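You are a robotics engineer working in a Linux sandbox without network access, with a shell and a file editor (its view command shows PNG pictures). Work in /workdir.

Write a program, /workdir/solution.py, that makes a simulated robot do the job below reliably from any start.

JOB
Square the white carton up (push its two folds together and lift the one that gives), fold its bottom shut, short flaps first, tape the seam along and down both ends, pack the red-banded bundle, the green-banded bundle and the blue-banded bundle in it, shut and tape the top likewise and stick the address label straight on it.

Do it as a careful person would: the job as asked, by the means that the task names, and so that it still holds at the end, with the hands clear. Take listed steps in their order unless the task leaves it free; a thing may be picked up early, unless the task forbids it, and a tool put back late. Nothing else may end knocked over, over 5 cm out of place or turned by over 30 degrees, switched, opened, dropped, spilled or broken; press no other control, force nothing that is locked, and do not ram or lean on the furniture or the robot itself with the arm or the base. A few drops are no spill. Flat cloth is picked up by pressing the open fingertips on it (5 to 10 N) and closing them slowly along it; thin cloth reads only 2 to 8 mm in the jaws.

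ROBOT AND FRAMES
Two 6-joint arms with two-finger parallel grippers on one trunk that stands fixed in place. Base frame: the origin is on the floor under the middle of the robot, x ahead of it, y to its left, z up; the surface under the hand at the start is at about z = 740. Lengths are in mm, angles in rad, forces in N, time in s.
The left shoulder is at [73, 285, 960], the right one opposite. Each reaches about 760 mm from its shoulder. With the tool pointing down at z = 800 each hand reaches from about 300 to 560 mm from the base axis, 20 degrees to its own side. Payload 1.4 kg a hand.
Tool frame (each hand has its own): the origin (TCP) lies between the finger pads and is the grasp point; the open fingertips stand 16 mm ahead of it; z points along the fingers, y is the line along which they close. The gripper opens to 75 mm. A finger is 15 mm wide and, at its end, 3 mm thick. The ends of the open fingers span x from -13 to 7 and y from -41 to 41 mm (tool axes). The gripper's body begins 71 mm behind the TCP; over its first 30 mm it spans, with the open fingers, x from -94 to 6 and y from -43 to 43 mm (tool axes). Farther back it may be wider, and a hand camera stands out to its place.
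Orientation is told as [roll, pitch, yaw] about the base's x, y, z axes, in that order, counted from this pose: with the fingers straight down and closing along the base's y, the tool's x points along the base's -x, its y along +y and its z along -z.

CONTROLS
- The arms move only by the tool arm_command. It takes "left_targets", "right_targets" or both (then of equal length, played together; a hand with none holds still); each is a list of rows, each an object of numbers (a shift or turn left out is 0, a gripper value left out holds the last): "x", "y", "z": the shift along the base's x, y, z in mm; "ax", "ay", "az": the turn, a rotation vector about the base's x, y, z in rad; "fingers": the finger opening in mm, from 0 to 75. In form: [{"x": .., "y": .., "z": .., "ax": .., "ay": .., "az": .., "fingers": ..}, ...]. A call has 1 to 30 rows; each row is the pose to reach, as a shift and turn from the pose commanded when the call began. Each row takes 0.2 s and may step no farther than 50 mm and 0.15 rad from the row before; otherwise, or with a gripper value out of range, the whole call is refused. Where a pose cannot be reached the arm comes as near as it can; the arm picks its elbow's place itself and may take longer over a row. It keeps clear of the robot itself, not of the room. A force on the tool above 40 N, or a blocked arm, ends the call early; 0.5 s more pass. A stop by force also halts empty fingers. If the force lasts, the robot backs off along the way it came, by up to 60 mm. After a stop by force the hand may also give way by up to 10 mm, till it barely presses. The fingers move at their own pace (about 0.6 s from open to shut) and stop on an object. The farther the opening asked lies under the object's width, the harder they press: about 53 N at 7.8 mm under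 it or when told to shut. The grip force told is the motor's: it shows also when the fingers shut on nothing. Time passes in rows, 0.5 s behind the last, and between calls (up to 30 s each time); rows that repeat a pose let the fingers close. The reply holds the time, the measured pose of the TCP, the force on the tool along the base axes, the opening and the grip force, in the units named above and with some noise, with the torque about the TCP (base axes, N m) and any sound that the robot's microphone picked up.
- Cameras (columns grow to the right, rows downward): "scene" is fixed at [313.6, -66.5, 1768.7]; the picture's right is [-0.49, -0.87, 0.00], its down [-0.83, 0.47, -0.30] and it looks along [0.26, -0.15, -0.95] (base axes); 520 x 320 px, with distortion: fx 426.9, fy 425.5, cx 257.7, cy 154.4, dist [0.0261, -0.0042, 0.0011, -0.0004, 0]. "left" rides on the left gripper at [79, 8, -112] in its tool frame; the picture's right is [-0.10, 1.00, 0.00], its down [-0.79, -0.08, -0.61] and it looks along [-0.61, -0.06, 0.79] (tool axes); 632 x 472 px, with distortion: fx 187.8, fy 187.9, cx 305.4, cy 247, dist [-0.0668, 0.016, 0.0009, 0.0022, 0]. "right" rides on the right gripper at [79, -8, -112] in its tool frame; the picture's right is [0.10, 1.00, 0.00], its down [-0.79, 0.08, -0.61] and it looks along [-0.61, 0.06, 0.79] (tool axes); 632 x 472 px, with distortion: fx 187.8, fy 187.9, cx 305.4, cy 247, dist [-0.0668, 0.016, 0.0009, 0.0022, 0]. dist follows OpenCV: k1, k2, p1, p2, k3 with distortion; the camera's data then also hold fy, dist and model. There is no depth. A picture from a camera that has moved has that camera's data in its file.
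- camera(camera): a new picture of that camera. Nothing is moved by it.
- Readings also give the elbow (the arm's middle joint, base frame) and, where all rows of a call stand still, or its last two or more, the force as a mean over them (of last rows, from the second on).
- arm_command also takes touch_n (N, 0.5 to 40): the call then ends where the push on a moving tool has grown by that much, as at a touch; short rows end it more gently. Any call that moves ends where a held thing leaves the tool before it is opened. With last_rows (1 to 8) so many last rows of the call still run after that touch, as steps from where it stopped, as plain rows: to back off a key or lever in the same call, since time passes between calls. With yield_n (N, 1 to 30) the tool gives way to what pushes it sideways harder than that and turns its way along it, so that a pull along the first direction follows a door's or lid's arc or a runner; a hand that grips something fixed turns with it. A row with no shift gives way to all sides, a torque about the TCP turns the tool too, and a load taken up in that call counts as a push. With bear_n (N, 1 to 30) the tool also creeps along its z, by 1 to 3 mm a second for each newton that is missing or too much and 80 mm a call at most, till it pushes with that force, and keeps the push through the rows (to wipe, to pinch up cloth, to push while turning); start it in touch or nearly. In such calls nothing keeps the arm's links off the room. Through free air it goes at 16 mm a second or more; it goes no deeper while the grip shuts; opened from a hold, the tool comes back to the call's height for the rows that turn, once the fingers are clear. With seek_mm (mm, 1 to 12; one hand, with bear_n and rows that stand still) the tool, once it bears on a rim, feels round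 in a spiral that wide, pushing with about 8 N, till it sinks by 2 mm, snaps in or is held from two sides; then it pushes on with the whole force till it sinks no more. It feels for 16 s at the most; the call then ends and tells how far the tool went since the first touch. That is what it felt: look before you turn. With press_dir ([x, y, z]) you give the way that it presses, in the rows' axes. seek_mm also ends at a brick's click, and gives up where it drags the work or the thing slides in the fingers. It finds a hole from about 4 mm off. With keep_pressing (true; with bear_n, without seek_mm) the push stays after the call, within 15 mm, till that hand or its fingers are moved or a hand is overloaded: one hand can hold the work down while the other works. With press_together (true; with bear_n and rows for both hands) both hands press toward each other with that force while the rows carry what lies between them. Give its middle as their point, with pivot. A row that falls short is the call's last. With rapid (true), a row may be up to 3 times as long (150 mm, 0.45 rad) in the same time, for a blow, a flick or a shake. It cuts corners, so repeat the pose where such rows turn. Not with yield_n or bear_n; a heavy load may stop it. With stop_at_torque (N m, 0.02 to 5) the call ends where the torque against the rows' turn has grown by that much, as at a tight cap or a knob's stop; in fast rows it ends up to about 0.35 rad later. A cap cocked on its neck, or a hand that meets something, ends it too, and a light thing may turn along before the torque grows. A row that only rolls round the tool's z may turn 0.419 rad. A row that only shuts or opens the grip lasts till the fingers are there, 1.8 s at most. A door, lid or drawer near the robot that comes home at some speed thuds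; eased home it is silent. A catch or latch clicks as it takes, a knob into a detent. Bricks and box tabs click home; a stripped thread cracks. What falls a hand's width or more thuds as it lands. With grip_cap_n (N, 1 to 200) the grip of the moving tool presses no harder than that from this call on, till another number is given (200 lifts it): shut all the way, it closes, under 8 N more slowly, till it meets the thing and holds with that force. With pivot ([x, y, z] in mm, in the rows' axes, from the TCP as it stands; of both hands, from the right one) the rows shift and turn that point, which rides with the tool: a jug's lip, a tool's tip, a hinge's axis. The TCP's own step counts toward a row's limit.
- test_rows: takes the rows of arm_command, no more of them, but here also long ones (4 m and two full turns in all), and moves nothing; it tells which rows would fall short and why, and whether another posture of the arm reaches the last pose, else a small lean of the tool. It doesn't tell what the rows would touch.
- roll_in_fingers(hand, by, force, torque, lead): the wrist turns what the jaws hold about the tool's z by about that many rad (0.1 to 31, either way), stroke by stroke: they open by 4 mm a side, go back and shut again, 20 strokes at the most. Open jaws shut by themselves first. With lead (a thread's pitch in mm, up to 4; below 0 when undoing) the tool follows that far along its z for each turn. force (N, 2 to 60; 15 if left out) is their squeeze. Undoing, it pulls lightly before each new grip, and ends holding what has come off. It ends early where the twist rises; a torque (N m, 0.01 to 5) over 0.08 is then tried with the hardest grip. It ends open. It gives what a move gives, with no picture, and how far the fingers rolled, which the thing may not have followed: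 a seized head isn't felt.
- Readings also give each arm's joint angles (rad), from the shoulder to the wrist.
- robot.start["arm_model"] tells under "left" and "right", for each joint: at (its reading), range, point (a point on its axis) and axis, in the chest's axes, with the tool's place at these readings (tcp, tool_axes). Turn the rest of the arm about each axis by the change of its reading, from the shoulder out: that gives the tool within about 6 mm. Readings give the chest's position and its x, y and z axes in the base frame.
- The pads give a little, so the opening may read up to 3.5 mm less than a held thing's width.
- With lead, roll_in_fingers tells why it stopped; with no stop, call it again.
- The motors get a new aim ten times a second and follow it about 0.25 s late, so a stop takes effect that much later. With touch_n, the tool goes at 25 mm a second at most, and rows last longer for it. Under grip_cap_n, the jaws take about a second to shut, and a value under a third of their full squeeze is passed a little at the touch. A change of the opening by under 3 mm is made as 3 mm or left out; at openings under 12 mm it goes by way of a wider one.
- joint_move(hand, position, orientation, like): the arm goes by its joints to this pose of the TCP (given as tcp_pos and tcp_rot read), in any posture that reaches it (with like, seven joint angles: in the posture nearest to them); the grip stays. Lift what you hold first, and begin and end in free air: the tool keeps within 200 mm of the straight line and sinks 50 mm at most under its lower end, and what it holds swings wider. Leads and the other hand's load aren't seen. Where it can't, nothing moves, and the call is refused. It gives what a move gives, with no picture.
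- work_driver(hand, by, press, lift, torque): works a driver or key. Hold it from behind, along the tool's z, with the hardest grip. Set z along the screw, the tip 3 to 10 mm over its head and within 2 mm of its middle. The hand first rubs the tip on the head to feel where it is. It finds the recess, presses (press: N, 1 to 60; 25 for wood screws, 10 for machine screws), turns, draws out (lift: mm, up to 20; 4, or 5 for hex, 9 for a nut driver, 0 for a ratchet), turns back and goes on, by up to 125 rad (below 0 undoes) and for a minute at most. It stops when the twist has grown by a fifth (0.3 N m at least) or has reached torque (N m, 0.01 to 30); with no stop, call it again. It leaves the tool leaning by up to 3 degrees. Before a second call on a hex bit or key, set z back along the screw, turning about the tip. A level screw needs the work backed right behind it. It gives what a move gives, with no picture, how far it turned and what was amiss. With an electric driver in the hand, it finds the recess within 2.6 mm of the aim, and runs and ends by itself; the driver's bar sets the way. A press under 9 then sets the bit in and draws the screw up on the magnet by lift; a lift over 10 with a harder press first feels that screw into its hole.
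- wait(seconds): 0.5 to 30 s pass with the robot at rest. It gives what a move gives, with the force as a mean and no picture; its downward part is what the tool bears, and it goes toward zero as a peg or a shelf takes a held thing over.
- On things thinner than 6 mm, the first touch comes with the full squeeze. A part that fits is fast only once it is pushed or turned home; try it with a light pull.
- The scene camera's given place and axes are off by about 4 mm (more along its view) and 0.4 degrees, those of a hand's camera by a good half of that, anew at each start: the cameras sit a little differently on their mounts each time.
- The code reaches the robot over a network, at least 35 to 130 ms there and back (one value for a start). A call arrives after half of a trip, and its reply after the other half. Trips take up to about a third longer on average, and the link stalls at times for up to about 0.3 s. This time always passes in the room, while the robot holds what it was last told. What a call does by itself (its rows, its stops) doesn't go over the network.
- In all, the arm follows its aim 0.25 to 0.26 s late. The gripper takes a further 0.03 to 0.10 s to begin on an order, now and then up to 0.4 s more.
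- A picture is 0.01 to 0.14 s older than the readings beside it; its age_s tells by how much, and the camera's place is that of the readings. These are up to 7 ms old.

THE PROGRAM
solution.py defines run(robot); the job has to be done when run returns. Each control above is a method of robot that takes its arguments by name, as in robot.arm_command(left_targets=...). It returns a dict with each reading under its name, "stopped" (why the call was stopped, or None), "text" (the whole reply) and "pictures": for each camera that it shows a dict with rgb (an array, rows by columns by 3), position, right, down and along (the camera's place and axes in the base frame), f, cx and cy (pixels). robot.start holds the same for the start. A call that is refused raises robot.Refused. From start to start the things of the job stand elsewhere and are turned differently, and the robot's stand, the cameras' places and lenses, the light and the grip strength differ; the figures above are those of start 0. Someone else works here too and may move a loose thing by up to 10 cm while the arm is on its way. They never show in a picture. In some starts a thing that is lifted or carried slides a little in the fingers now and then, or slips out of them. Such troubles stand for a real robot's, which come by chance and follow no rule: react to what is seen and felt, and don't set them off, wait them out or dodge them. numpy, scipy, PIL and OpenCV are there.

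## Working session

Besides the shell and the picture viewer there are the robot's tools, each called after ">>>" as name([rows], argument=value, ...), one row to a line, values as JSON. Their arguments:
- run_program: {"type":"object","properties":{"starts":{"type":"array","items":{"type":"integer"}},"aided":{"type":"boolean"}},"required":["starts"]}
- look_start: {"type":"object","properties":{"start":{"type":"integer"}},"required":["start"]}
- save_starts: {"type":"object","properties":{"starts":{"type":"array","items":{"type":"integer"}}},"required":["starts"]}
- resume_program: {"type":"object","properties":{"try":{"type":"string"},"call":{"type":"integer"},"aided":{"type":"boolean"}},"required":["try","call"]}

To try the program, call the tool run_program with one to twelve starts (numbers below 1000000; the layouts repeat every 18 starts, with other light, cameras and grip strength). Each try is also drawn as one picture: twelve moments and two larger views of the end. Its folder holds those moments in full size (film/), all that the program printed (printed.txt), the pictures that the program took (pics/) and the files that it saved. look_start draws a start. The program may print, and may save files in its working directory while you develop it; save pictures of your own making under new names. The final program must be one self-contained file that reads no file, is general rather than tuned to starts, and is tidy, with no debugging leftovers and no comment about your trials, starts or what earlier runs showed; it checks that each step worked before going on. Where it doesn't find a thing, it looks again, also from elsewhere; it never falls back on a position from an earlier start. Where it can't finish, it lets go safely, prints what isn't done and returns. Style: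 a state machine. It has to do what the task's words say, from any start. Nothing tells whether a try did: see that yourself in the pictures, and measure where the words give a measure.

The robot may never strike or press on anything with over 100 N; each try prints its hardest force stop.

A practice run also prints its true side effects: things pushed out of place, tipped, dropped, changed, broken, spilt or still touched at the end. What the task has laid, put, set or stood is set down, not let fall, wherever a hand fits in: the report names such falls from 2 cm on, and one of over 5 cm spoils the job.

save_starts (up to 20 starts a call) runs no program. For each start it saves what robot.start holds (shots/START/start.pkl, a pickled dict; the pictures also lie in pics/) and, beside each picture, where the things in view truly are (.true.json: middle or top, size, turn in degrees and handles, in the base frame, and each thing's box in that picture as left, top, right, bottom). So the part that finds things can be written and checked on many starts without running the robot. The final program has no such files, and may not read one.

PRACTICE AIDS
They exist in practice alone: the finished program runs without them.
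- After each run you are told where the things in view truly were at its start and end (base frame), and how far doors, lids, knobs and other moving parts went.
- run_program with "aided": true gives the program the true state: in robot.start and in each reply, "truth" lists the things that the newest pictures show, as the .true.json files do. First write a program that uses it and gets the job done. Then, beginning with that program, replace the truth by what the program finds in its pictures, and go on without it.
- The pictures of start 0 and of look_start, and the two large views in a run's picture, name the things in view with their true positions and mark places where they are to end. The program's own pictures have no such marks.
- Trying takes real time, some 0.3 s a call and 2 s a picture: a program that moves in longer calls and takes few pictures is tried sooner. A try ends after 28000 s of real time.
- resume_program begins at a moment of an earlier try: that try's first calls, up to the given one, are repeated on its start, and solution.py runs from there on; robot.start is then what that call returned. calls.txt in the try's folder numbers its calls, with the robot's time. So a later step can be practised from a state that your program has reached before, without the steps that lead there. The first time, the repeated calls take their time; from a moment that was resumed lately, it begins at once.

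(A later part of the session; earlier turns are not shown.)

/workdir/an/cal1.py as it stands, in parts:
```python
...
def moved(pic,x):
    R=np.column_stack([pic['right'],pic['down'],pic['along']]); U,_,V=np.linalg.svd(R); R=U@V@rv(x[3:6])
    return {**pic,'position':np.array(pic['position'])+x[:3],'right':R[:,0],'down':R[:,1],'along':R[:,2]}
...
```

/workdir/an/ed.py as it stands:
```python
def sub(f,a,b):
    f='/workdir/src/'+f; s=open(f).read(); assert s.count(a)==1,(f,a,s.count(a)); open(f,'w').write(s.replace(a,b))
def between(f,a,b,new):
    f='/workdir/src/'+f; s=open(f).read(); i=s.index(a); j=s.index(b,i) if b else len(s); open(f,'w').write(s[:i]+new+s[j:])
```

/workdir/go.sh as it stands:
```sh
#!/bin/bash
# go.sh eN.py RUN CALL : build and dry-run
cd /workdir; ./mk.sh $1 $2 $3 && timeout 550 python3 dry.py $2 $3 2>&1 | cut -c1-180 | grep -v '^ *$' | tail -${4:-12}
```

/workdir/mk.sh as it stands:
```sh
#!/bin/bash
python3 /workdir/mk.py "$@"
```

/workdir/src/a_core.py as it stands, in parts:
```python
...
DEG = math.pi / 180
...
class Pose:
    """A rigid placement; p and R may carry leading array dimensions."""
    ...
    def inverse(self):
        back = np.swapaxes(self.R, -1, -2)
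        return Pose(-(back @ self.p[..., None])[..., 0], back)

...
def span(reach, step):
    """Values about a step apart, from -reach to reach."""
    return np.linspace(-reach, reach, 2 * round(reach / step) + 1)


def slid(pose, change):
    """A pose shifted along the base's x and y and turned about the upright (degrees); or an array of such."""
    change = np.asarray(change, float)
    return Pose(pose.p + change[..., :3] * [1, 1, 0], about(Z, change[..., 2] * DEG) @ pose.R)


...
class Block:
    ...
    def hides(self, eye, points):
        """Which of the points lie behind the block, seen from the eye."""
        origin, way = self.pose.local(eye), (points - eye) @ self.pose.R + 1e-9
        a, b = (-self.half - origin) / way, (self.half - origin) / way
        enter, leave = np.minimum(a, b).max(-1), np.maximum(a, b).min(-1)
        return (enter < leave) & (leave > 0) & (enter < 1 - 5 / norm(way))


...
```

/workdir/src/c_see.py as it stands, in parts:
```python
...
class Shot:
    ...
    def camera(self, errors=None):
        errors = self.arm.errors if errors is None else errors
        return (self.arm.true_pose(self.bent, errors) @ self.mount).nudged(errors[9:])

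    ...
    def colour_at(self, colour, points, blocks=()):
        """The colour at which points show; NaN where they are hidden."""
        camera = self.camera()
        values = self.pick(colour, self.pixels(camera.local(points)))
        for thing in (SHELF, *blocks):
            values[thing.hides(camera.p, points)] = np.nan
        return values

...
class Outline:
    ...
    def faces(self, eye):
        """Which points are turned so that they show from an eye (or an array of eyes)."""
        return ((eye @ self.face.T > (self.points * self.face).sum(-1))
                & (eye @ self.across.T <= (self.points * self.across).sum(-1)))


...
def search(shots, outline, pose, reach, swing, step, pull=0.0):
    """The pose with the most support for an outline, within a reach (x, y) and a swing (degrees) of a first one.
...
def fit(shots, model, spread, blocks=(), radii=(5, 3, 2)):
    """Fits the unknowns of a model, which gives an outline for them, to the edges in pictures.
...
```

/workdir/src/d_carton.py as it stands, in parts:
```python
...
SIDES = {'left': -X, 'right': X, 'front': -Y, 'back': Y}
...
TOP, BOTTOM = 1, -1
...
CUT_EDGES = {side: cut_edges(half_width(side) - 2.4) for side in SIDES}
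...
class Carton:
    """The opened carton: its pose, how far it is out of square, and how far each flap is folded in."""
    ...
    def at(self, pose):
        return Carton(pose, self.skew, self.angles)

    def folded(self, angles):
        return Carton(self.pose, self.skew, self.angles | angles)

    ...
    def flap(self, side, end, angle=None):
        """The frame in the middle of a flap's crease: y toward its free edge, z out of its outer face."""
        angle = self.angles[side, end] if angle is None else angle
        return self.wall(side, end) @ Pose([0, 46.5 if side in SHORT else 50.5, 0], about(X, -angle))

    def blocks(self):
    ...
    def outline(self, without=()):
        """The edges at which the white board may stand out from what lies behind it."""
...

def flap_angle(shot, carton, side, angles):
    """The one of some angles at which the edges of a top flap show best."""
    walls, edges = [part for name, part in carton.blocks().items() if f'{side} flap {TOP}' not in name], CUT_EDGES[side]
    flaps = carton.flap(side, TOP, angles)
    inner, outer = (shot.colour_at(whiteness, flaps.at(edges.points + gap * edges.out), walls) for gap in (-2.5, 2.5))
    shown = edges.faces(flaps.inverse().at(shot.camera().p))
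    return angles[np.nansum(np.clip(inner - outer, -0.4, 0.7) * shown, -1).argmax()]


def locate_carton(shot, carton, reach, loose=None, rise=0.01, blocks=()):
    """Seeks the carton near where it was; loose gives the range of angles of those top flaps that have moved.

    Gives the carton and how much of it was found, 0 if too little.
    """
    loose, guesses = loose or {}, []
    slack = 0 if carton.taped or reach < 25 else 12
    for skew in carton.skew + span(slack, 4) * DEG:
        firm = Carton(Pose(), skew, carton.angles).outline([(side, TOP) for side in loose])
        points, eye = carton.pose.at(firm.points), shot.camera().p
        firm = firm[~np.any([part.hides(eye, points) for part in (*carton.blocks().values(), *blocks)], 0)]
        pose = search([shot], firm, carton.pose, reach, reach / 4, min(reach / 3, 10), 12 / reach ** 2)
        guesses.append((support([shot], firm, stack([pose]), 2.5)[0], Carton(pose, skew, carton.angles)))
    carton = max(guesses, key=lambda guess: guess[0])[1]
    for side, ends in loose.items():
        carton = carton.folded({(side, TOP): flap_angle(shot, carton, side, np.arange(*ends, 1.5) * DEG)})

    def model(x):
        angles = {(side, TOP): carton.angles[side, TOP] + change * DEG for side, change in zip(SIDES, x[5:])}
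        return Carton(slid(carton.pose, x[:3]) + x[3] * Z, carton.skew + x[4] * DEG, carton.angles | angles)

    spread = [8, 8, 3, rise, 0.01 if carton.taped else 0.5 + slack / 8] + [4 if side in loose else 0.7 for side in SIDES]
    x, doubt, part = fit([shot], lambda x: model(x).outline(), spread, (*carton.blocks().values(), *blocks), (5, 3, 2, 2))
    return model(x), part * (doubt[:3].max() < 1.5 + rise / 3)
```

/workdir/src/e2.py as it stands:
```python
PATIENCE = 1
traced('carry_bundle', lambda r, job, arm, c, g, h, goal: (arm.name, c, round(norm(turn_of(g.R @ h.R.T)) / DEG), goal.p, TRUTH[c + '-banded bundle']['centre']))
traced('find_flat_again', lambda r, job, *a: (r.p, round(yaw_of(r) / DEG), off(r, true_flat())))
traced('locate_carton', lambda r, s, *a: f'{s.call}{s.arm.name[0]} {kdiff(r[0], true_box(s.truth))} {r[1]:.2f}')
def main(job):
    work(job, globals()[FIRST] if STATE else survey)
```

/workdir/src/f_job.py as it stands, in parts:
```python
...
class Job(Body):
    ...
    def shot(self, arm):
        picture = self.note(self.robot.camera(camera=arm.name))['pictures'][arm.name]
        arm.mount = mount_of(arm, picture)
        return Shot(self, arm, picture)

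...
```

```bash
cd /workdir && cat src/f_job.py src/j_stand.py src/k_shut.py
```

```text
# ---------------------------------------------------------------- the robot at its job

class Job(Body):
    """The robot, with what it knows of the things of its job."""

    def __init__(self, robot):
        super().__init__(robot)
        self.table = self.flat = self.carton = self.gun = self.label = None
        self.bundles = {}

    def note_bundle(self, colour, pose):
        self.bundles[colour], self.things['bundle ' + colour] = pose, bundle_block(pose)

    def note_gun(self, pose):
        self.gun = pose
        self.things |= gun_blocks(pose)

    def note_label(self, pose):
        self.label, self.things['label feeder'] = pose, block(pose, (-60, -33, -75), (60, 85, 3))

    def note_flat(self, pose):
        self.flat, self.things['carton'] = pose, block(pose, (-185, -127, 0), (185, 127, 12))

    def note_carton(self, carton):
        self.carton = carton
        self.things |= carton.blocks()

    def forget(self, name):
        self.things = {other: thing for other, thing in self.things.items() if not other.startswith(name)}

    def table_room(self, points, ignore, overhang=10):
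        """How far sets of points keep from the things on the table and, less strictly, from its edges."""
        least = np.minimum((self.table.local(points)[..., :2] + [0, overhang]).min(-1), SHELF.distance(points))
        for name, thing in self.things.items():
            if not name.startswith(ignore):
                least = np.minimum(least, thing.distance(points))
        return least.min(-1)

    def rest(self, arm):
        """Draws an arm back over its own base."""
        pose = arm.tool([0.25 if arm is self.left else -0.55, -0.25, 1.45, 1.35, math.pi / 2, 0])
        if max(np.multiply(arm.aim.pose.gap(pose), (1, 100))) > 25:
            self.travel(arm, pose)

    def shot(self, arm):
        picture = self.note(self.robot.camera(camera=arm.name))['pictures'][arm.name]
        arm.mount = mount_of(arm, picture)
        return Shot(self, arm, picture)

    def in_view(self, arm, poses, points):
        """The part of some points that a hand's camera would see, for an array of tool poses."""
        cameras = poses @ arm.mount
        eyes = cameras.p[:, None]
        rays, length = unit(points - eyes), norm(points - eyes)
        local = rays @ cameras.R
        seen = (np.abs(local[..., :2]) < [1.45, 1.15] * local[..., 2:]).all(-1)
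        for one in self.arms:
            centres, radii = one.balls(one.reach(poses)[0] if one is arm else one.q)
            apart = norm(centres - eyes)[:, None]
            behind = rays @ np.swapaxes(centres - eyes, -1, -2) > np.sqrt(np.abs(apart ** 2 - (radii + 6) ** 2))
            seen &= ~(behind & (apart > radii + 26) & (apart < length[..., None] + radii)).any(-1)
        for thing in (SHELF, *self.things.values()):
            seen &= ~thing.hides(eyes, points)
        return seen.mean(-1)

    def viewpoints(self, arm, points, distances, heights=(0.55, 1.0), count=6000):
        """Free tool poses that look at some points from a range of distances and of heights (sines).

        Gives them with their fitness and the part of the points in view.
        """
        turns = Rotation.from_quat(self.random.normal(size=(count, 4))).as_matrix()
        sights = (turns @ unit([-0.15, 0, 1] + self.random.normal(0, (0.1, 0.25, 0), (count, 3)))[..., None])[..., 0]
        eyes = points.mean(0) - self.random.uniform(*distances, (count, 1)) * sights
        poses = Pose(eyes - turns @ arm.mount.p, turns)
        poses = poses[(heights[0] < -sights[:, 2]) & (-sights[:, 2] < heights[1]) & (arm.reach(poses)[1] > 0.1)]
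        fitness = self.rate(arm, poses)
        if not (fitness > 0.6).any():
            raise Failed(f'the {arm.name} arm finds no place to look from')
        return poses[fitness > 0.6], fitness[fitness > 0.6], self.in_view(arm, poses[fitness > 0.6], points)

    def look_from(self, arm, points, distances=(200, 330), heights=(0.6, 1.0), afresh=False):
        """Takes a picture of some points from a good place, near to where the arm is or (afresh) unlike it."""
        poses, fitness, part = self.viewpoints(arm, points, distances, heights)
        effort = np.abs(arm.reach(poses)[0] - arm.q).max(-1)
        self.travel(arm, poses[(part + 0.3 * fitness - (-0.1 if afresh else 0.12) * effort).argmax()])
        return self.shot(arm)

    def nearer_arm(self, point):
        return self.left if point[1] > 0 else self.right


# ---------------------------------------------------------------- standing the carton up

def carton_corners(carton):
    return np.vstack([carton.flap(side, end).at(grid((-half_width(side), half_width(side)), (0, FLAP), [0]))
                      for side, end in carton.angles])


def sight_carton(job, shot, reach, loose=None, rise=0.01):
    """The carton as it shows in a picture, or None. What is noted of it keeps its height."""
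    others = [thing for name, thing in job.things.items() if not name.startswith(('carton', 'wall'))]
    found, part = locate_carton(shot, job.carton, reach, loose, rise, others)
    if part < 0.38:
        return None
    job.note_carton(found.at(found.pose + (job.carton.pose.p - found.pose.p) * Z))
    return found


def find_carton(job, loose=None):
    """Looks for the carton from one place above it after another, till two pictures agree."""
    seen, reach = [], 45
    for number in range(6):
        corners = carton_corners(job.carton)
        corners = corners[corners[:, 2] > corners[:, 2].max() - 85]
        found = sight_carton(job, job.look_from(job.right, corners, (210, 340), (0.65, 1), number > 0), reach, loose)
        for other in seen if found else ():
            if norm(carton_corners(found) - carton_corners(other)).max() < 14:
                angles = {flap: (angle + other.angles[flap]) / 2 for flap, angle in found.angles.items()}
                job.note_carton(Carton(found.pose.toward(other.pose, 0.5), (found.skew + other.skew) / 2, angles))
                return job.carton
        seen, reach = (seen + [found], 45) if found else (seen, 130)
    raise Failed('the carton is not to be seen')


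def glance(job, arm, loose=None):
    """The carton as an arm sees it from where it stands, so that the arm's errors there drop out."""
    return sight_carton(job, job.shot(arm), 18, loose, 4) or job.carton


def hover(job, arm, pose, fingers, loose=None):
    """Brings a hand to a pose that is given by a function of the carton, and gives the carton as seen from there."""
    job.travel(arm, pose(job.carton), fingers)
    carton = glance(job, arm, loose)
    job.move(arm, pose(carton))
    job.settle(arm, 1.5)
    return carton


def hand_room(carton, poses, opening, ignore=()):
    """How far the hand keeps from the carton at each of the tool poses."""
    balls = hand_balls(opening)
    centres = poses.at(balls[:, :3])
    return np.min([(part.distance(centres) - balls[:, 3]).min(-1) for name, part in carton.blocks().items()
                   if not name.startswith(ignore)], 0)


def pinches(carton, end):
    """Tool poses, in the carton's frame, that take one of the flaps at one of its ends by the free edge."""
    turns = np.concatenate([about(Z, span(72, 8) * DEG) @ axes(-Y, y=s * Z) for s in (1, -1)])
    return join(*(carton.at(Pose()).flap(side, end) @ placed([x, FLAP - 10, BOARD / 2], turns, [-3, 0, 4])
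                  for side in SIDES for x in span(half_width(side) - 21, 18)))


def plan_carry(job, carton, end, goals, worth):
    """The score, the arm, the pinch at one end and the goal that serve best to carry the carton."""
    grips, options = pinches(carton, end), []
    room = np.minimum(hand_room(carton.at(Pose()), grips, 24) / 10, 1 - 0.2 * (np.abs(grips.p[:, 0]) > 95))
    grips, room = grips[room > 0.25], room[room > 0.25]
    for arm in job.arms:
        ease = dict(opening=24, touching=True, ignore=('arm', 'carton'))
        first = np.min([room] + [job.rate(arm, carton.pose @ grips @ Pose(-back * Z), **ease) for back in (0, 40)], 0)
        among = np.argsort(-first)[:120]
        ends = goals[:, None] @ grips[among]
        last = np.minimum(np.minimum(arm.reach(ends)[1], arm.reach(ends + 40 * Z)[1]) / 0.25, 1)
        score = np.minimum(last, first[among])
        score = np.where(score > 0.25, score + 0.2 * (last + first[among]) + worth[:, None], -9)
        i, j = np.unravel_index(np.argsort(-score, axis=None)[:80], score.shape)
        score = np.where(job.rate(arm, ends[i, j], **ease) > 0.4, score[i, j], -9)
        options.append((score.max(), arm, grips[among[j[score.argmax()]]], goals[i[score.argmax()]]))
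    return max(options, key=lambda option: option[0])


def carry_carton(job, arm, grip, goal):
    """Takes the carton by a flap and stands it at a goal."""
    back = Pose(-40 * Z)
    job.rest(job.other(arm))
    pose = hover(job, arm, lambda seen: seen.pose @ grip @ back, 30).pose @ grip
    job.move(arm, pose, speed=50)
    job.settle(arm, 2.5, 1)
    job.trace('at the flap')
    if not 1 < job.grip(arm, 0) < 5:
        job.move(arm, pose @ back, 30)
        raise Failed("the carton's flap was not gripped")
    carton = job.carton
    job.forget('carton')
    arm.hold(grip, carton.at(Pose()).balls(), 0.9)
    job.shift(arm, 30 * Z, speed=60)
    job.trace('lifted')
    job.travel(arm, goal @ grip + 30 * Z, pace=0.7)
    job.settle(arm, 3, 1)
    job.trace('carried')
    job.move(arm, goal @ grip, speed=40)
    job.move(arm, goal @ grip, push=-1.5 * Z, speed=40)
    job.trace('down')
    job.grip(arm, 30)
    job.note_carton(carton.at(goal).righted())
    job.move(arm, goal @ grip @ back, speed=60)
    job.trace('let go')


def plan_swivel(job, goal):
    """The score of turning the lying carton clockwise to a goal, and the poses of both tools.

    One hand pushes on the edge of its near upper flap, the other on the far one.
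    """
    own, tools = job.carton.at(Pose()), {}
    path = stack([job.carton.pose.toward(goal, part) for part in np.linspace(0, 1, 5)])
    scores = [job.table_room(path[1:].at(own.balls()[:, :3]), ('carton',), 140).min() / 25]
    slants = grid(span(20, 10), span(40, 10), (0, 180))
    turns = about(X, slants[:, 0] * DEG) @ about(Y, slants[:, 1] * DEG) @ about(Z, slants[:, 2] * DEG) @ READ_UPRIGHT
    for arm, end in ((job.left, BOTTOM), (job.right, TOP)):
        flap = own.flap('front', end)
        pushes = flap @ placed([-70 * arm.side * flap.R[0, 0], FLAP + 9, 0], turns, -6 * Z)
        away = Pose(flap.R @ [0, 15, 0]) @ pushes
        poses = join(path[:1, None] @ away + 45 * Z, path[:1, None] @ away, path[:, None] @ pushes,
                     path[-1:, None] @ away, path[-1:, None] @ away + 45 * Z)
        score = job.rate(arm, poses, opening=0, ignore=('arm', 'carton')).min(0) - np.abs(slants) @ [0.008, 0.004, 0]
        tools[arm] = poses[:, score.argmax()]
        scores.append(score.max())
    return min(scores), tools


def swivel(job, goal, tools):
    for arm in job.arms:
        job.travel(arm, tools[arm][0], 0)
    job.follow({arm: [Step(pose) for pose in tools[arm][1:]] for arm in job.arms}, 60)
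    job.note_carton(job.carton.at(goal))
    job.trace('swivelled')


def stand_up(job):
    """Stands the carton on its top flaps; first it is turned, if no hand gets at a bottom flap."""
    job.rest(job.left)
    carton = find_carton(job)
    if abs(carton.skew) > 25 * DEG:
        raise Failed('the carton has not stayed open')
    changes = grid(span(60, 30), span(60, 30), np.arange(-48, 100, 12))
    goals = slid(work_place(job, ON_FLAPS), changes)
    room = job.table_room(goals.at(grid((-113, 0, 113), (-78, 0, 78), [-120])), ('carton',), 35)
    worth = np.tile(np.minimum(room / 15, 1) - np.abs(changes) @ [0.001, 0.001, 0.002] - 1, 2)
    goals = join(*(goals @ Pose(R=about(axis, math.pi)) for axis in (X, Y)))
    score, *plan = plan_carry(job, carton, BOTTOM, goals, worth)
    options = []
    for angle, drift in grid((25, 35, 45, 55), (-1, 0, 1)) if score < 0.8 else ():
        goal = slid(carton.pose, (0, 0, -angle)) + about(Z, -angle / 2 * DEG) @ carton.pose.R[:, 2] * angle * drift
        ease, tools = plan_swivel(job, goal)
        if ease > 0.2:
            later = plan_carry(job, carton.at(slid(goal, (-12, 0, 6))), BOTTOM, goals, worth)[0]
            options.append((min(later, 0.4 + ease) - angle / 200, goal, tools))
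    best = max(options, key=lambda option: option[0], default=(-9,))
    job.trace('stand', round(score, 2), round(best[0], 2))
    if max(score, best[0]) < -1:
        raise Failed('the carton cannot be stood up')
    if best[0] > score + 0.2:
        swivel(job, *best[1:])
        return stand_up
    carry_carton(job, *plan)
    return line_up


def line_up(job):
    """Sets the standing carton where both hands can work at its top."""
    job.rest(job.left)
    carton = find_carton(job)
    work = work_place(job, carton.pose.p[2])
    if work_scores(job, stack([carton.pose]))[0] > min(0.5, 0.7 * work_scores(job, stack([work]))[0]):
        return fold_short
    score, *plan = plan_carry(job, carton, TOP, stack([work, slid(work, (0, 0, 180))]), np.zeros(2))
    if score < 0:
        raise Failed('the carton cannot be set in place')
    carry_carton(job, *plan)
    return line_up


# ---------------------------------------------------------------- folding the flaps shut

HEEL_TIP, HEEL_WAY = np.array([-12.0, 0, 15]), unit([81.0, 0, 80])      # the ridge behind the shut fingers
PADDLE = np.array([-40, 65.0, -58])                                     # on the broad back of an open finger
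SHORT_STROKE = [(12, 17, 35, 7.5), (25, 15, 35, 8), (40, 12, 35, 7.5), (55, 8, 35, 7), (70, 2, 30, 6.5),
                (85, -6, 25, 6.5), (96, -14, 20, 7), (104, -21, 18, 7),
                (104, -21, 18, 7)]                                      # the flap's angle, the heel's slope and overlap, the force
LONG_STROKE = [(0, 12, 3), (0, 12, 7), (12, 12, 9), (25, 10, 9.5), (40, 8, 9), (55, 5, 8), (70, 2, 7.5),
               (82, 0, 8), (90, 0, 9)]                                  # flap's angle, paddle's roll, force


def heel_step(spot, way, slope, back, push, yaw=0, roll=0):
    """The heel on a spot, some way back from the fingertips, which point along a way and rise by a slope."""
    ahead = about(Z, yaw * DEG) @ way * math.cos(slope * DEG) + Z * math.sin(slope * DEG)
    R = axes(ahead, x=Z) @ about(Z, roll * DEG) @ axes(HEEL_WAY, x=X).T
    point = HEEL_TIP - back * HEEL_WAY - Y * np.sign(R[2, 1]) * (3 + 0.22 * back) * min(1, abs(roll) / 15)
    return Step(placed(spot, R, point), push, 0, point)


def short_stroke(carton, side, yaw=0, roll=0, shift=0):
    """The heel bears on the free edge of a short flap, and slides it in and down from where it stands."""
    way, now = -carton.wall(side).R[:, 2], carton.angles[side, TOP] / DEG
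    stages = [stage for stage in SHORT_STROKE if stage[0] > now + 8]
    stages = [(now, stages[0][1], 35, force) for force in (3, 6.5)] + stages
    return [heel_step(carton.flap(side, TOP, angle * DEG).at([shift, FLAP, BOARD]) - 8 * Z * (angle < 90), way, slope,
                      back, force * (0.15 * way * (angle < 80) - Z), yaw, roll) for angle, slope, back, force in stages]


def long_step(carton, side, angle, roll, force):
    """The left paddle bears on the left end of a long flap's free edge."""
    along, inward = carton.pose.R[:, 0], -carton.wall(side).R[:, 2]
    R = axes(along - 0.14 * Z, y=-Z) @ about(Z, -SIDES[side][1] * roll * DEG)
    spot = carton.flap(side, TOP, angle * DEG).at([0, FLAP, BOARD]) - 90 * along
    return Step(placed(spot, R, PADDLE), force * (0.12 * inward - Z), 75, PADDLE)


def bridge_step(carton, height, force, back=0):
    """The right heel across the free edges of both short flaps."""
    return heel_step(carton.lid.at([back - 5, 26, height]), -carton.pose.R[:, 0], 0, 59, -force * Z, 0, -8)


def latch_step(carton, height, force):
    """The right fingertips on the folded front flap."""
    return heel_step(carton.lid.at([65, -32, height]), -carton.pose.R[:, 0], -14, 0, -force * Z, 0, -8)


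def bear(job, arm, steps, extra=0.0):
    """Goes through steps that press down, harder where the tool lags behind and less hard where it runs ahead."""
    for k, step in enumerate(steps):
        job.follow({arm: [Step(step.pose, step.push - extra * Z, step.fingers, step.point)]}, 60)
        job.trace(k, round(extra, 1))
        if k > 2:
            extra = np.clip(extra + 0.12 * lag(arm)[2], -2, 4)
    return extra


def fold_short(job):
    """Breaks the creases of the short flaps, so that they stay half folded."""
    carton = job.carton
    side = next((side for side in SHORT if carton.angles[side, TOP] < 49 * DEG), None)
    if not side:
        return fold_long
    arm, options = job.left if side == 'left' else job.right, grid(span(30, 10), span(45, 15), span(25, 25))
    poses = stack([stack([step.pose for step in short_stroke(carton, side, *one)[1::2]]) for one in options])
    score = np.minimum(job.rate(arm, poses, opening=0, ignore=('arm', 'carton')),
                       hand_room(carton, poses, 0, ('carton ' + side,)) / 15).min(1)
    chosen = options[(score - np.abs(options) @ [1 / 200, 1 / 300, 1 / 300]).argmax()]
    job.rest(job.other(arm))
    carton = hover(job, arm, lambda seen: short_stroke(seen, side, *chosen)[0].pose + 28 * Z, 0)
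    steps = short_stroke(carton, side, *chosen)
    bear(job, arm, steps)
    job.follow({arm: [Step(steps[-4].pose), Step(steps[-5].pose + 55 * Z)]}, 80)
    job.note_carton(job.carton.folded({(side, TOP): 55 * DEG}))
    job.rest(job.left)
    find_carton(job, {side: (-6, 80)})
    return fold_short if side == 'left' else line_up


def fold_long(job):
    """Holds the short flaps down and folds the long ones over them; the left hand stays to keep all shut."""
    left, right = job.arms
    carton = hover(job, right, lambda seen: bridge_step(seen, 85, 0).pose, 0)
    bear(job, right, [bridge_step(carton, height, force) for height, force in ((45, 1), (30, 5), (15, 8), (0, 12))])
    if lag(right)[2] > 10:
        raise Failed('the short flaps do not go down')
    job.note_carton(job.carton.folded({(side, TOP): math.pi / 2 for side in SHORT}))
    seen = hover(job, left, lambda seen: long_step(seen, 'front', *LONG_STROKE[0]).pose + 25 * Z, 75)
    steps = [long_step(seen, 'front', *stage) for stage in LONG_STROKE]
    extra = bear(job, left, steps[:4] + [long_step(seen, 'front', 32, 9, 9.3)])
    job.follow({right: [bridge_step(carton, 8, 0), Step(bridge_step(carton, 45, 0, 25).pose),
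                        Step(bridge_step(carton, 110, 0, 90).pose)]}, 80)
    job.trace('off')
    bear(job, left, steps[4:], extra)
    job.note_carton(job.carton.folded({('front', TOP): math.pi / 2}))
    carton = hover(job, right, lambda seen: latch_step(seen, 30, 0).pose, 0)
    bear(job, right, [latch_step(carton, 4, force) for force in (3, 11)])
    steps = [long_step(seen, 'back', *stage) for stage in LONG_STROKE + [(90, 0, 12)]]
    job.follow({left: [Step(left.true_pose()), Step(left.true_pose() + 100 * Z), Step(steps[0].pose + 25 * Z)]}, 100)
    seen = glance(job, left)
    steps = [long_step(seen, 'back', *stage) for stage in LONG_STROKE + [(90, 0, 12)]]
    job.move(left, steps[0].pose + 25 * Z)
    job.settle(left, 1.5)
    bear(job, left, steps)
    job.follow({right: [latch_step(carton, height, 0) for height in (4, 50)]}, 80)
    job.note_carton(job.carton.folded({('back', TOP): math.pi / 2}))
    job.trace('shut')
    return take_gun
```

```bash
cd /workdir && cat src/l_tape.py src/m_flip.py src/n_pack.py src/w_run.py src/dbg.py src/e_things.py && cat an/d6.py
```

```text
# ---------------------------------------------------------------- taping

ROLLER = np.array([108.0, -59, 0])
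GUN_BALLS = np.array([(*about(Z, k * 60 * DEG) @ (26 * X), 30) for k in range(6)]
                     + [(110, -62, z, 13) for z in (-16, 0, 16)] + [(70, -35, z, 18) for z in (-12, 12)]
                     + [(x, -24, 0, 16) for x in range(-70, -181, -22)])
TAPE_TRACK = [(140, -45, 85), (131, 22, 85), (25, 15, 82), (-104, 15, 18), (-133, 20, 10), (-126, -63, 0),
              (-126, -63, 45), (-160, -63, 40)]     # the roller's x and z in the lid's frame, the handle's rise


def gun_grip(x=-86, tilt=0, roll=0):
    """A grip of the gun's handle from its upper side, with the camera toward the hub."""
    return Pose([x, -24, 0], about(X, roll * DEG) @ about(Y, -tilt * DEG) @ axes(-Z, x=X)) @ Pose(4 * Z)


def gun_pose(x, z, rise):
    """The gun in the lid's frame, its handle leading to the left."""
    return placed([x, 0, z], about(Y, rise * DEG) @ about(X, math.pi / 2), ROLLER)


def held_balls(grip, balls):
    return np.column_stack([grip.local(balls[:, :3]), balls[:, 3]])


def work_scores(job, poses):
    """Scores an array of poses of the standing carton for having its top shut and taped there."""
    carton, grip, ignore = Carton(Pose()), gun_grip(tilt=-3), ('arm', 'carton')
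    jobs = [(job.right, [carton.lid @ gun_pose(*mark) @ grip for mark in TAPE_TRACK], 22, held_balls(grip, GUN_BALLS)),
            (job.left, [long_step(carton, side, angle, roll, 0).pose + 20 * Z * (angle == 0)
                        for side in LONG for angle, roll in ((0, 12), (90, 0))], 75, np.zeros((0, 4))),
            (job.right, [bridge_step(carton, 85, 0).pose, bridge_step(carton, 0, 0).pose,
                         latch_step(carton, 4, 0).pose], 0, np.zeros((0, 4)))]
    if poses.p[0, 2] < ON_FLAPS - 30:
        jobs.append((job.right, [packing_path(place)[k] @ packing_grip(place) for place in range(3) for k in (0, -1)],
                     60, np.zeros((0, 4))))
    scores = [job.rate(arm, poses[:, None] @ stack(keys), opening=opening, load=load, ignore=ignore).min(1)
              for arm, keys, opening, load in jobs]
    foot = poses.at(grid((-113, 0, 113), (-78, 0, 78), [0])) * [1, 1, 0] + (TABLE + 30) * Z
    return np.min(scores + [job.table_room(foot, ('carton',), 45) / 25], 0)


def work_place(job, height):
    """The best pose for the standing carton, with room for its being set down a little off."""
    xs, ys, yaws = range(380, 521, 14), range(-230, -49, 15), range(-104, -71, 4)
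    poses = slid(Pose(height * Z), grid(xs, ys, yaws))
    score = np.clip(work_scores(job, poses), -0.5, 1).reshape(len(xs), len(ys), -1)
    return poses[(uniform_filter(score, 3, mode='constant') + 0.3 * score).argmax()]


def take_gun(job):
    return None


# ---------------------------------------------------------------- turning the carton over

SPREAD = 40.0


def rolling_path(carton, goal, angle):
    """The carton's poses as it is lifted, rolled about its length by an angle, and set down at a goal."""
    corners, end = carton_corners(carton.at(Pose())), goal @ Pose(R=about(X, -angle))
    parts = np.r_[0, np.linspace(0, 1, round(abs(angle) / (15 * DEG)) + 1), 1]
    poses = stack([carton.pose.toward(end, part) @ Pose(R=about(X, part * angle)) for part in parts])
    lift = np.r_[0, np.full(len(parts) - 2, 20), 0]
    return poses + (TABLE + lift - poses.at(corners)[..., 2].min(-1))[:, None] * Z


def plan_roll(job, carton, goal, angle):
    """The score of a roll, the carton's path, and the poses of both tools along it.

    The spread left fingertips bear on the left wall and turn it; the right ones serve as a pivot.
    """
    path, own, ease = rolling_path(carton, goal, angle), carton.at(Pose()), dict(ignore=('arm', 'carton'))
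    height, leans, options = own.balls()[:, 2].mean(), span(30, 7.5) * DEG, []
    for roll in np.arange(0, 360, 15) * DEG:
        turns = about(Z, roll) @ READ_UPRIGHT @ about(Y, leans)
        grips = own.wall('left') @ placed([0, height, BOARD] + 9 * np.abs(np.sin(leans))[:, None] * Z, turns, TIP - 3 * X)
        scores = job.rate(job.left, path[:, None] @ grips, opening=SPREAD, **ease) - np.abs(leans) / 3
        if scores.max(1).min() > 0:
            chosen, score = job.sequence(scores, grips.R, 2.0)
            options.append((score, path @ grips[chosen]))
    if not options:
        return -9, path, None
    score, left = max(options, key=lambda option: option[0])
    along = path.R[len(path.p) // 2, :, 0]
    turns = TURNS[TURNS[:, :, 2] @ along < -0.75]
    right = placed((path @ own.wall('right')).at([0, height, BOARD + 2])[:, None], turns, TIP)
    right = Pose(right.p, np.broadcast_to(turns, right.p.shape + (3,)))
    scores = np.minimum(job.rate(job.right, right, opening=0, **ease),
                        hand_room(own, Pose(10 * X) @ path.inverse()[:, None] @ right, 0) / 8).min(0)
    best = (scores - 2 * np.maximum(0.87 + turns[:, :, 2] @ along, 0)).argmax()
    room = min((thing.distance(path.at(own.balls()[:, :3])).min() for name, thing in job.things.items()
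                if not name.startswith('carton')))
    return min(score, scores[best], room / 25), path, {job.left: left, job.right: right[:, best]}


def roll_carton(job, goal, angles):
    """Takes the carton between both hands, rolls it over about its length and sets it down near a goal."""
    plans = [plan_roll(job, job.carton, goal, angle) for angle in angles]
    for change in grid((-20, 20), (0, 30), (0, 6)):
        if max(plan[0] for plan in plans) < 0.45:
            plans += [plan_roll(job, job.carton, slid(goal, change), angle) for angle in angles]
    score, path, tools = max(plans, key=lambda plan: plan[0])
    job.trace('roll', [round(plan[0], 2) for plan in plans])
    if score < 0.05:
        raise Failed('the hands cannot turn the carton over here')
    inward = {arm: arm.side * path.R[:, :, 0] for arm in tools}
    fingers = {job.left: SPREAD, job.right: 0}
    for arm in (job.right, job.left):
        job.travel(arm, tools[arm][0] + -25 * inward[arm][0], fingers[arm])
        job.settle(arm, 2)

    def hold(stages, force, gap=0, down=0):
        job.follow({arm: [Step(tools[arm][k] + -gap * inward[arm][k], force * inward[arm][k] - down * Z)
                          for k in stages] for arm in tools}, 70 if len(stages) > 1 else 40)
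        job.trace(stages[-1], force)

    hold([0], 0, 2)
    hold([0], 3)
    for arm in tools:
        tools[arm] += np.clip(lag(arm) @ inward[arm][0], -10, 10) * inward[arm]
    hold([0], 6.5)
    apart, last = norm(job.left.true_pose().at(TIP) - job.right.true_pose().at(TIP)), len(path.p) - 1
    for stage in range(1, last, 2):
        hold([stage, min(stage + 1, last - 1)], 6.5)
        if norm(job.left.true_pose().at(TIP) - job.right.true_pose().at(TIP)) < apart - 25:
            raise Failed('the carton has slipped from between the hands')
    hold([last], 6.5, down=1)
    hold([last], 0)
    hold([last], 0, 35)
    job.note_carton(job.carton.at(path[last]).righted())


# ---------------------------------------------------------------- packing

FLOOR = Pose((2 * BOARD - HALF[2]) * Z, about(Z, math.pi))      # in the carton's frame, x to its left


def packing_path(place):
    """A bundle's poses on its way into the carton: to the left end, to the right end, or on top of those two."""
    stages = [(30, 186, 16), (32, 150, 11), (40, 100, 7)]
    stages += [[(50, 45, 6), (54, 3, 6)], [(50, 50, 6), (50, 3, 6)], [(34, 65, 6), (30, 37, 6)]][place]
    return stack([FLOOR @ Pose([(1, -1, 1)[place] * x, -10, z], about(X, -roll * DEG)) for x, z, roll in stages])


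def packing_grip(place):
    return PACK_GRIPS[int(place != 1)]


# ---------------------------------------------------------------- the state machine

PATIENCE = 3


def run(robot):
    work(Job(robot), survey)


def work(job, state):
    failures, visits = Counter(), Counter()
    while state:
        visits[state] += 1
        try:
            if visits[state] > 14:
                raise Failed('it does not get on')
            state = enter(job, state)
        except (Failed, job.robot.Refused) as reason:
            failures[state] += 1
            print(f'{state.__name__}: {reason}')
            if failures[state] > PATIENCE:
                return


def enter(job, state):
    return state(job)


import pickle, time, os, base64, zlib
np.set_printoptions(precision=2, suppress=True, linewidth=200)
TRUTH, BASE, STATE, DRY = {}, 0, None, 'DRY' in os.environ
def keep(name, what):
    with open(name, 'ab') as f: pickle.dump(what, f)
_note = Body.note
def note(self, reply):
    self.reply = reply; self.calls = getattr(self, 'calls', BASE - 1) + 1
    keep('log.pkl', {k: v for k, v in reply.items() if k not in ('pictures', 'arm_model')})
    for t in reply.get('truth') or []: TRUTH[t['name']] = t
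    if reply.get('stopped'): print("STOP", self.calls, reply['stopped'][:150])
    for k in reply:
        if 'out of reach' in k: print("SHORT", self.calls, k[:5], reply[k])
    if reply.get('sound') or 'sound' in reply.get('text', ''): print("SOUND", self.calls, [l for l in reply['text'].split('\n') if 'sound' in l])
    return _note(self, reply)
Body.note = note
def plain(o, top=False):
    if isinstance(o, Arm) and not top: return ('@arm', o.name)
    if isinstance(o, (Body, np.random.Generator, Shot)) and not top: return ('@body',)
    if callable(o): return ('@f', o.__name__)
    if type(o).__name__ in globals() and hasattr(o, '__dict__') and isinstance(globals()[type(o).__name__], type):
        return ('@', type(o).__name__, {k: plain(v) for k, v in o.__dict__.items() if k not in ('robot', 'reply', 'random', 'calls')})
    if isinstance(o, dict): return ('@d', [(plain(k), plain(v)) for k, v in o.items()])
    if isinstance(o, list): return [plain(v) for v in o]
    if isinstance(o, tuple): return ('@t', [plain(v) for v in o])
    return o
def unplain(o, b):
    if isinstance(o, list): return [unplain(v, b) for v in o]
    if not isinstance(o, tuple): return o
    if o[0] == '@arm': return getattr(b, o[1])
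    if o[0] == '@body': return None
    if o[0] == '@f': return globals()[o[1]]
    if o[0] == '@t': return tuple(unplain(v, b) for v in o[1])
    if o[0] == '@d': return {unplain(k, b): unplain(v, b) for k, v in o[1]}
    c = globals()[o[1]]; x = c.__new__(c); x.__dict__.update({k: unplain(v, b) for k, v in o[2].items()}); return x
def frozen(b): return dict(arms=[plain(a, True) for a in b.arms], job=plain(b, True), truth=dict(TRUTH))
def thaw(b, s):
    for a, d in zip(b.arms, s['arms']): a.__dict__.update(unplain(d, b).__dict__)
    b.__dict__.update(unplain(s['job'], b).__dict__); TRUTH.update({**s['truth'], **TRUTH})
def dump(b, tag=None): keep('state.pkl', (b.calls, tag, pickle.dumps(frozen(b))))
def restore(b):
    thaw(b, pickle.loads(zlib.decompress(base64.b64decode(STATE))))
    if DRY: b.robot.P = {a.name: (a.sent.p, a.sent.R) for a in b.arms}
_shot = Job.shot
def shot_(self, arm):
    s = _shot(self, arm); s.call = self.calls; s.truth = {t['name']: t for t in self.reply.get('truth') or []}
    pic = {k: v for k, v in self.reply['pictures'][arm.name].items() if k != 'rgb'}
    keep('shots.pkl', (self.calls, arm.name, pic, frozen(self), s.truth)); return s
Job.shot = shot_
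def true_flat(T=None):
    T = T or TRUTH; lw, bw = T['white carton left wall'], T['white carton back wall']
    x = unit((np.array(bw['pivot']) - lw['pivot']) * [1, 1, 0]); c = np.array(bw['pivot']) - 185.3 * x
    return flat_pose(c[0], c[1], math.atan2(x[1], x[0]))
def true_pose_of(name, T=None):
    t = (T or TRUTH)[name]; return flat_pose(*t['centre'][:2], t['yaw'] * DEG)
def off(A, B, turn_=360):
    return '(%.0f %.0f %.1f)' % (*(A.p - B.p)[:2], ((yaw_of(A) - yaw_of(B)) / DEG + turn_ / 2) % turn_ - turn_ / 2)
def why(b, arm, pose, **kw):
    q, room = arm.reach(pose); out = {'room': round(float(room), 2)}
    names = list(b.things) + ['arm']
    for n in names:
        c = float(b.clearance(arm, q, ignore=tuple(m for m in names if m != n), touching=True, **kw))
        base = float(b.clearance(arm, q, ignore=tuple(names), touching=True, **kw))
        if c < base - 1e-6 and c < 20: out[n] = round(c)
    out['base'] = round(base); print('why', arm.name, out, np.round(q, 2))
def true_box(T):
    """The carton as the truth has it, upright, or None"""
    K = Carton(Pose()); A, B = [], []
    th = [t['now'] if 'back' not in n else 180 - t['now'] for U in (T, TRUTH) for n, t in U.items() if 'wall' in n and 'now' in t]
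    if not th: return None
    K.skew = (90 - th[0]) * DEG
    for side in SIDES:
        ts = {'front': 'back', 'back': 'front'}.get(side, side); t = T.get(f'white carton {ts} wall')
        if t: A.append(K.wall(side).at([0, 0, 1.5])); B.append(t['centre'])
        for end, e in ((1, 'top'), (-1, 'bottom')):
            n = f'white carton {ts} {e} flap'; t = T.get(n) or TRUTH.get(n)
            if t: K.angles[side, end] = t['now'] * DEG
            if n in T: A.append(K.flap(side, end).at([0, 38.5, 1.5])); B.append(t['centre'])
    if len(A) < 3: return None
    A, B = np.array(A), np.array(B); R = Rotation.align_vectors(B - B.mean(0), A - A.mean(0))[0].as_matrix()
    K.pose = Pose(B.mean(0) - R @ A.mean(0), R); fit_ = np.abs(K.pose.at(A) - B).max()
    if abs(R[2, 2]) > 0.7: K = K.righted()
    K.fit = fit_; K.n = len(A); return K
def box_text(K):
    if K is None: return 'no box'
    P = K.pose; fl = ' '.join(f"{s[0].upper()}{a / DEG:.0f}" for (s, e), a in K.angles.items() if e > 0) + ''.join(f" {s[0]}{a / DEG:.0f}" for (s, e), a in K.angles.items() if e < 0 and 3 < abs(a / DEG) < 86)
    return f"{np.round(P.p)} yaw {yaw_of(P) / DEG:.0f} {'' if P.R[2, 2] > 0.9995 else np.round(P.R[2], 2)} th {90 - K.skew / DEG:.0f} {fl}" + (f" fit {K.fit:.0f}" if getattr(K, 'fit', 0) > 4 else '')
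def kdiff(K, T):
    if T is None: return '?'
    d = K.pose.p - T.pose.p
    return f"({d[0]:.0f} {d[1]:.0f} {d[2]:.0f} y{wrap(yaw_of(K.pose) - yaw_of(T.pose)) / DEG:.1f} s{(K.skew - T.skew) / DEG:.0f} " + ' '.join(f'{(K.angles[s, 1] - T.angles[s, 1]) / DEG:.0f}' for s in SIDES) + ')'
def now(b): return {t['name']: t for t in b.reply.get('truth') or []}
def show_box(b, tag=''): print(f"[{b.calls}] {tag} {box_text(true_box(now(b)))}")
def brief(b, arm, F=None, point=TIP):
    F = F or Pose(); p = arm.true_pose()
    print(f"   {arm.name[0]} {np.round(F.local(p.at(point)))} off{np.round((p.at(point) - arm.aim.pose.at(point)) @ F.R)} F{np.round(-arm.force @ F.R)}")
UNTIL = ()
def enter(job, state):
    dump(job, state.__name__); print(f'[{job.calls}] ->', state.__name__, f"t={job.reply.get('t', 0):.0f} real={time.time() - T0:.0f}")
    return None if state.__name__ in UNTIL else state(job)
T0 = time.time()
def resumed(robot):
    job = Job(robot)
    if STATE: restore(job)
    for a in job.arms: a.__dict__.setdefault('held', 0.0)
    return job
def traced(name, text):
    f = globals()[name]
    def g(*a, **k):
        r = f(*a, **k); print('  ', name, text(r, *a, **k)); return r
    g.__name__ = name; globals()[name] = g
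def bundle_off(c, P): return 'None' if not P else off(P, true_pose_of(c + '-banded bundle'), 180) if c + '-banded bundle' in TRUTH else '?'
if DRY:
    def locate_bundle(shots, colour, pose, reach, **k): return pose
    def locate(shots, outline, pose, *a, **k): return pose, 1.0
    def locate_carton(shot, carton, *a, **k): return carton, 1.0
def trace(self, *tag):
    K = true_box(now(self)); R = (K or Carton(Pose())).pose.R
    print(f"   [{self.calls}]", *tag, '|', box_text(K), '|', *[a.name[0] + ','.join(f'{v:.0f}' for v in lag(a) @ R) for a in self.arms])
Job.trace = trace
def run(robot):
    job = resumed(robot)
    try: main(job)
    finally: dump(job, 'end'); print('end', job.calls); print(' ' * 2500)
if DRY:
    _tp = Arm.true_pose
    Arm.true_pose = lambda self, bent=None, errors=None: self.aim.pose if bent is None and self.aim else _tp(self, bent, errors)
PATIENCE = 1


# ---------------------------------------------------------------- the other things

def flat_outline():
    """The upper faces of the flat carton's flaps; x runs from its left fold to the right, y to its top."""
    def corner(x, y):
        return x, y, 6.3 + 5.2 * min(x + 185, 150) / 150

    rows = []
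    for side in (1, -1):
        for x0, x1, end in ((-183, -38, 123.5), (-32.4, 183, 127.2)):
            rows += edge(corner(x0, side * end), corner(x1, side * end), side * Y)
            rows += edge(corner(x0, side * 51), corner(x0, side * end), -X)
            rows += edge(corner(x1, side * 51), corner(x1, side * end), X)
    return Outline(whiteness, rows)


FLAT = flat_outline()


def band_rows(x=18.5, y=28.0, z=32.5):
    """The band round a bundle, which lies along x."""
    rows = []
    for s in (1, -1):
        rows += edge((s * x, -y, z), (s * x, y, z), s * X, spacing=4)
        for height, out, face, across in ((z, s * Y, Z, s * Y), (z, Z, s * Y, Z), (0, -Z, s * Y, 0 * Z)):
            rows += edge((-x, s * y, height), (x, s * y, height), out, face, across, 4)
        for end in (1, -1):
            rows += edge((end * x, s * y, 0), (end * x, s * y, z), end * X, s * Y, spacing=4)
    return rows


BANDS = {'red': Outline(redness, band_rows()), 'green': Outline(greenness, band_rows()),
         'blue': Outline(blueness, band_rows())}


def gun_outline():
    """The red hub and handle of the tape gun, which lies on its side; x runs from the handle to the hub."""
    ways = about(Z, np.arange(36) * 10 * DEG)
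    rows = [(37 * R[:, 0] + 26 * Z, R[:, 1], R[:, 0], Z, 0 * Z) for R in ways]
    rows += edge((-192, -35, 14), (-192, -13, 14), -X, Z, -X)
    for y, out in ((-35, -Y), (-13, Y)):
        rows += edge((-192, y, 14), (-64, y, 14), out, Z, out, 6)
        rows += edge((-192, y, -14), (-64, y, -14), -Z, out, spacing=6)
    return Outline(redness, rows)


GUN, GUN_HEIGHT = gun_outline(), TABLE + 29
LABEL, LABEL_HEIGHT = Outline(whiteness, rectangle((-38, -57), (38, 57), 0)), TABLE + 75    # -y is its free end
LEAN = Pose(2 * Z, about(X, 59.2 * DEG))    # the leaflet's sheet, from the middle of its lower edge
LEAFLET = Outline(whiteness, edge((-210, 0, 0), (210, 0, 0), -Y, spacing=10)
                  + edge((-210, 0, 0), (-210, 190, 0), -X, spacing=10)
                  + edge((210, 0, 0), (210, 190, 0), X, spacing=10)).at(LEAN)
TABLE_SIDE = Outline(warmth, edge((0, -250, 0), (0, 350, 0), -X, spacing=10))
BUNDLE = np.array([98.0, 55.0, 34.0])


def locate_bundle(shots, colour, pose, reach, rise=0.01):
    """A bundle's pose near a first one, or None."""
    band = BANDS[colour]
    found, part = locate(shots, band, pose, reach, 90, 9, rise=rise)
    inner, outer = (middle([shot.colour_at(band.colour, found.at(grid((-x, x), span(22, 11), [32.5]))) for shot in shots])
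                    for x in (14, 34))
    return slid(found, (0, 0, 180 * (found.R[:, 0] @ pose.R[:, 0] < 0))) if part > 0.35 and inner > outer + 0.12 else None


def bundle_block(pose):
    return block(pose, BUNDLE * [-0.5, -0.5, 0], BUNDLE * [0.5, 0.5, 1])


def gun_blocks(pose):
    return {'gun body': block(pose, (-60, -75, -29), (125, 58, 29)),
            'gun handle': block(pose, (-195, -38, -29), (-60, -10, 15))}
exec(open('/workdir/an/lib.py').read()); exec(real())
import time
rng=np.random.default_rng(0)
for r in sys.argv[1:]:
  job,S=stored(r)
  for s in S:
    TRUTH.clear(); K=true_box(s.truth)
    if K is None or not 50<90-K.skew/DEG<130 or K.n<6: continue
    near=norm(s.arm.true_pose(s.bent).p-K.pose.p)<200; out=''; t=time.time()
    lo={k:(-6,80) for k in SHORT if K.angles[k,1]>0.3}
    for k in range(3):
        e=rng.uniform(-1,1,5)*((10,10,2,5,2) if near else (30,30,10,0,9))
        G=Carton(slid(K.pose,e[:3])+e[3]*Z,K.skew+e[4]*DEG,K.angles)
        F,p=locate_carton(s,G.folded({(k,1):55*DEG for k in lo}),18 if near else 45,lo,4 if near else 0.01); d=F.pose.p-K.pose.p
        out+=f' | {d[0]:3.0f}{d[1]:4.0f}{d[2]:3.0f} y{wrap(yaw_of(F.pose)-yaw_of(K.pose))/DEG:4.1f} s{(F.skew-K.skew)/DEG:4.1f} {p:.2f} {(F.angles["left",1]-K.angles["left",1])/DEG:.0f} {(F.angles["right",1]-K.angles["right",1])/DEG:.0f}'
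    print(s.call,s.arm.name[0],'n' if near else 'f',out,f'{(time.time()-t)/3:.1f}s')
```

```bash
cd /workdir && python3 - <<'E'
exec(open('an/ed.py').read())
f='src/d_carton.py'
s=open(f).read()
i=s.index('def flap_angle')
s=s[:i]+'''def flap_angle(shot, carton, side, angles):
    """The one of some angles at which the edges of a top flap show best; the nearer to its last, the better."""
    walls, edges = [part for name, part in carton.blocks().items() if f'{side} flap {TOP}' not in name], CUT_EDGES[side]
    flaps = carton.flap(side, TOP, angles)
    inner, outer = (shot.colour_at(whiteness, flaps.at(edges.points + gap * edges.out), walls) for gap in (-2.5, 2.5))
    shown = edges.faces(flaps.inverse().at(shot.camera().p))
    scores = np.nansum(np.clip(inner - outer, -0.4, 0.7) * shown, -1)
    return angles[(scores - 3 * np.abs(angles - carton.angles[side, TOP])).argmax()]


def fit_carton(shot, carton, loose, rise, blocks):
    for side, ends in loose.items():
        carton = carton.folded({(side, TOP): flap_angle(shot, carton, side, np.arange(*ends, 1.5) * DEG)})

    def model(x):
        angles = {(side, TOP): carton.angles[side, TOP] + change * DEG for side, change in zip(SIDES, x[5:])}
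        return Carton(slid(carton.pose, x[:3]) + x[3] * Z, carton.skew + x[4] * DEG, carton.angles | angles)

    spread = [8, 8, 3, rise, 0.01 if carton.taped else 1.5] + [4 if side in loose else 0.7 for side in SIDES]
    x, doubt, part = fit([shot], lambda x: model(x).outline(), spread, (*carton.blocks().values(), *blocks), (5, 3, 2, 2))
    return model(x), part * (doubt[:3].max() < 1.5 + rise / 3)


def locate_carton(shot, carton, reach, loose=None, rise=0.01, blocks=()):
    """Seeks the carton near where it was; loose gives the range of angles of those top flaps that have moved.

    Gives the carton and how much of it was found, 0 if too little.
    """
    loose, found = loose or {}, []
    for skew in carton.skew + span(0 if carton.taped or reach < 25 else 12, 4) * DEG:
        firm = Carton(Pose(), skew, carton.angles).outline([(side, TOP) for side in loose])
        points, eye = carton.pose.at(firm.points), shot.camera().p
        firm = firm[~np.any([part.hides(eye, points) for part in (*carton.blocks().values(), *blocks)], 0)]
        pose = search([shot], firm, carton.pose, reach, reach / 4, min(reach / 3, 10), 12 / reach ** 2)
        found.append(fit_carton(shot, Carton(pose, skew, carton.angles), loose, rise, blocks))
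    return max(found, key=lambda one: one[1])
'''
open(f,'w').write(s)
E
timeout 560 python3 an/d6.py 087_start6 2>&1 | cut -c1-200
```

```text
208 r f  |  -2  -1 -0 y-0.3 s-0.3 0.79 2 2 |  -3  -3 -0 y-0.4 s-0.7 0.63 1 -0 |  -2  -0 -0 y-0.4 s 1.2 0.74 2 2 1.8s
210 r f  |  -1  -2 -0 y-0.1 s-0.9 0.85 0 1 |  -1  -2 -0 y-0.1 s-0.9 0.85 0 1 |  -1  -2 -0 y-0.1 s-0.9 0.84 0 1 1.8s
213 l f  |   1   4 -0 y 0.1 s 2.0 0.66 0 1 |   1   2 -0 y 0.1 s-0.2 0.64 -0 2 |   1   2 -0 y 0.1 s-0.2 0.64 -0 2 1.8s
228 r f  |  -1   1 -0 y 0.3 s 0.1 0.67 -0 0 |  -2  -0 -0 y 0.3 s-0.6 0.67 -1 1 |  -2  -0 -0 y 0.3 s-0.6 0.68 -1 1 1.9s
230 r f  |  -0  -1 -0 y-0.4 s 0.5 0.75 2 -0 |  -1  -4 -0 y-0.3 s-1.1 0.75 0 1 |  -1  -4 -0 y-0.3 s-0.6 0.78 0 2 1.9s
233 r n  |   1  -1  1 y 0.2 s-0.9 0.38 2 -1 |   2  -2 -1 y-0.1 s-0.5 0.54 1 -0 |   2  -2 -2 y-0.1 s-0.3 0.58 -14 0 0.3s
249 r f  |   0  -2 -0 y-0.2 s-0.1 0.60 -4 -1 |   1  -2 -0 y-0.1 s-0.5 0.61 0 -1 |   1  -3 -0 y-0.2 s-0.3 0.62 -0 0 2.0s
252 r f  |   1  -1 -0 y 0.1 s-0.0 0.66 -8 -1 |   1  -1 -0 y 0.2 s-0.2 0.64 -0 -1 |   0  -1 -0 y 0.2 s-0.2 0.72 -8 -1 1.9s
255 r n  |   3  -1 -3 y-0.2 s-0.1 0.59 -0 -3 |   3   0 -2 y-0.2 s-0.8 0.58 1 -5 |   3  -1 -4 y-0.3 s 0.0 0.53 -1 -2 0.3s
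269 r f  |   2   0 -0 y 0.1 s 0.1 0.73 0 -2 |   2   0 -0 y 0.2 s 0.1 0.69 0 -2 |   2   1 -0 y 0.2 s-0.6 0.65 -9 -3 1.9s
272 r f  |  -0  -1 -0 y-0.1 s 0.3 0.78 1 42 |  -0  -1 -0 y-0.1 s 0.3 0.73 1 -5 |  -0  -1 -0 y-0.1 s 0.3 0.74 1 -5 1.9s
274 r n  |   3  -2 -3 y-0.5 s 0.0 0.91 -0 8 |   3  -2 -3 y-0.1 s 0.1 0.66 -1 6 |   2  -4 -1 y 0.5 s-0.0 0.72 0 8 0.3s
282 r n  |   3  -2 -2 y-0.1 s 0.2 0.69 -1 8 |   3  -2 -3 y-0.0 s 0.1 0.64 -1 8 |   3  -2 -3 y-0.0 s-0.0 0.65 -1 8 0.3s
```

```bash
cd /workdir && ./go.sh e2.py 086_start6 204 400 | grep -- '->\|:' | tail -20
```

```text
[204] -> line_up t=368 real=0
[209] -> fold_short t=368 real=2
[230] -> fold_short t=368 real=2
[249] -> line_up t=368 real=3
[254] -> fold_short t=368 real=4
[254] -> fold_long t=368 real=4
[294] -> take_gun t=368 real=5
```

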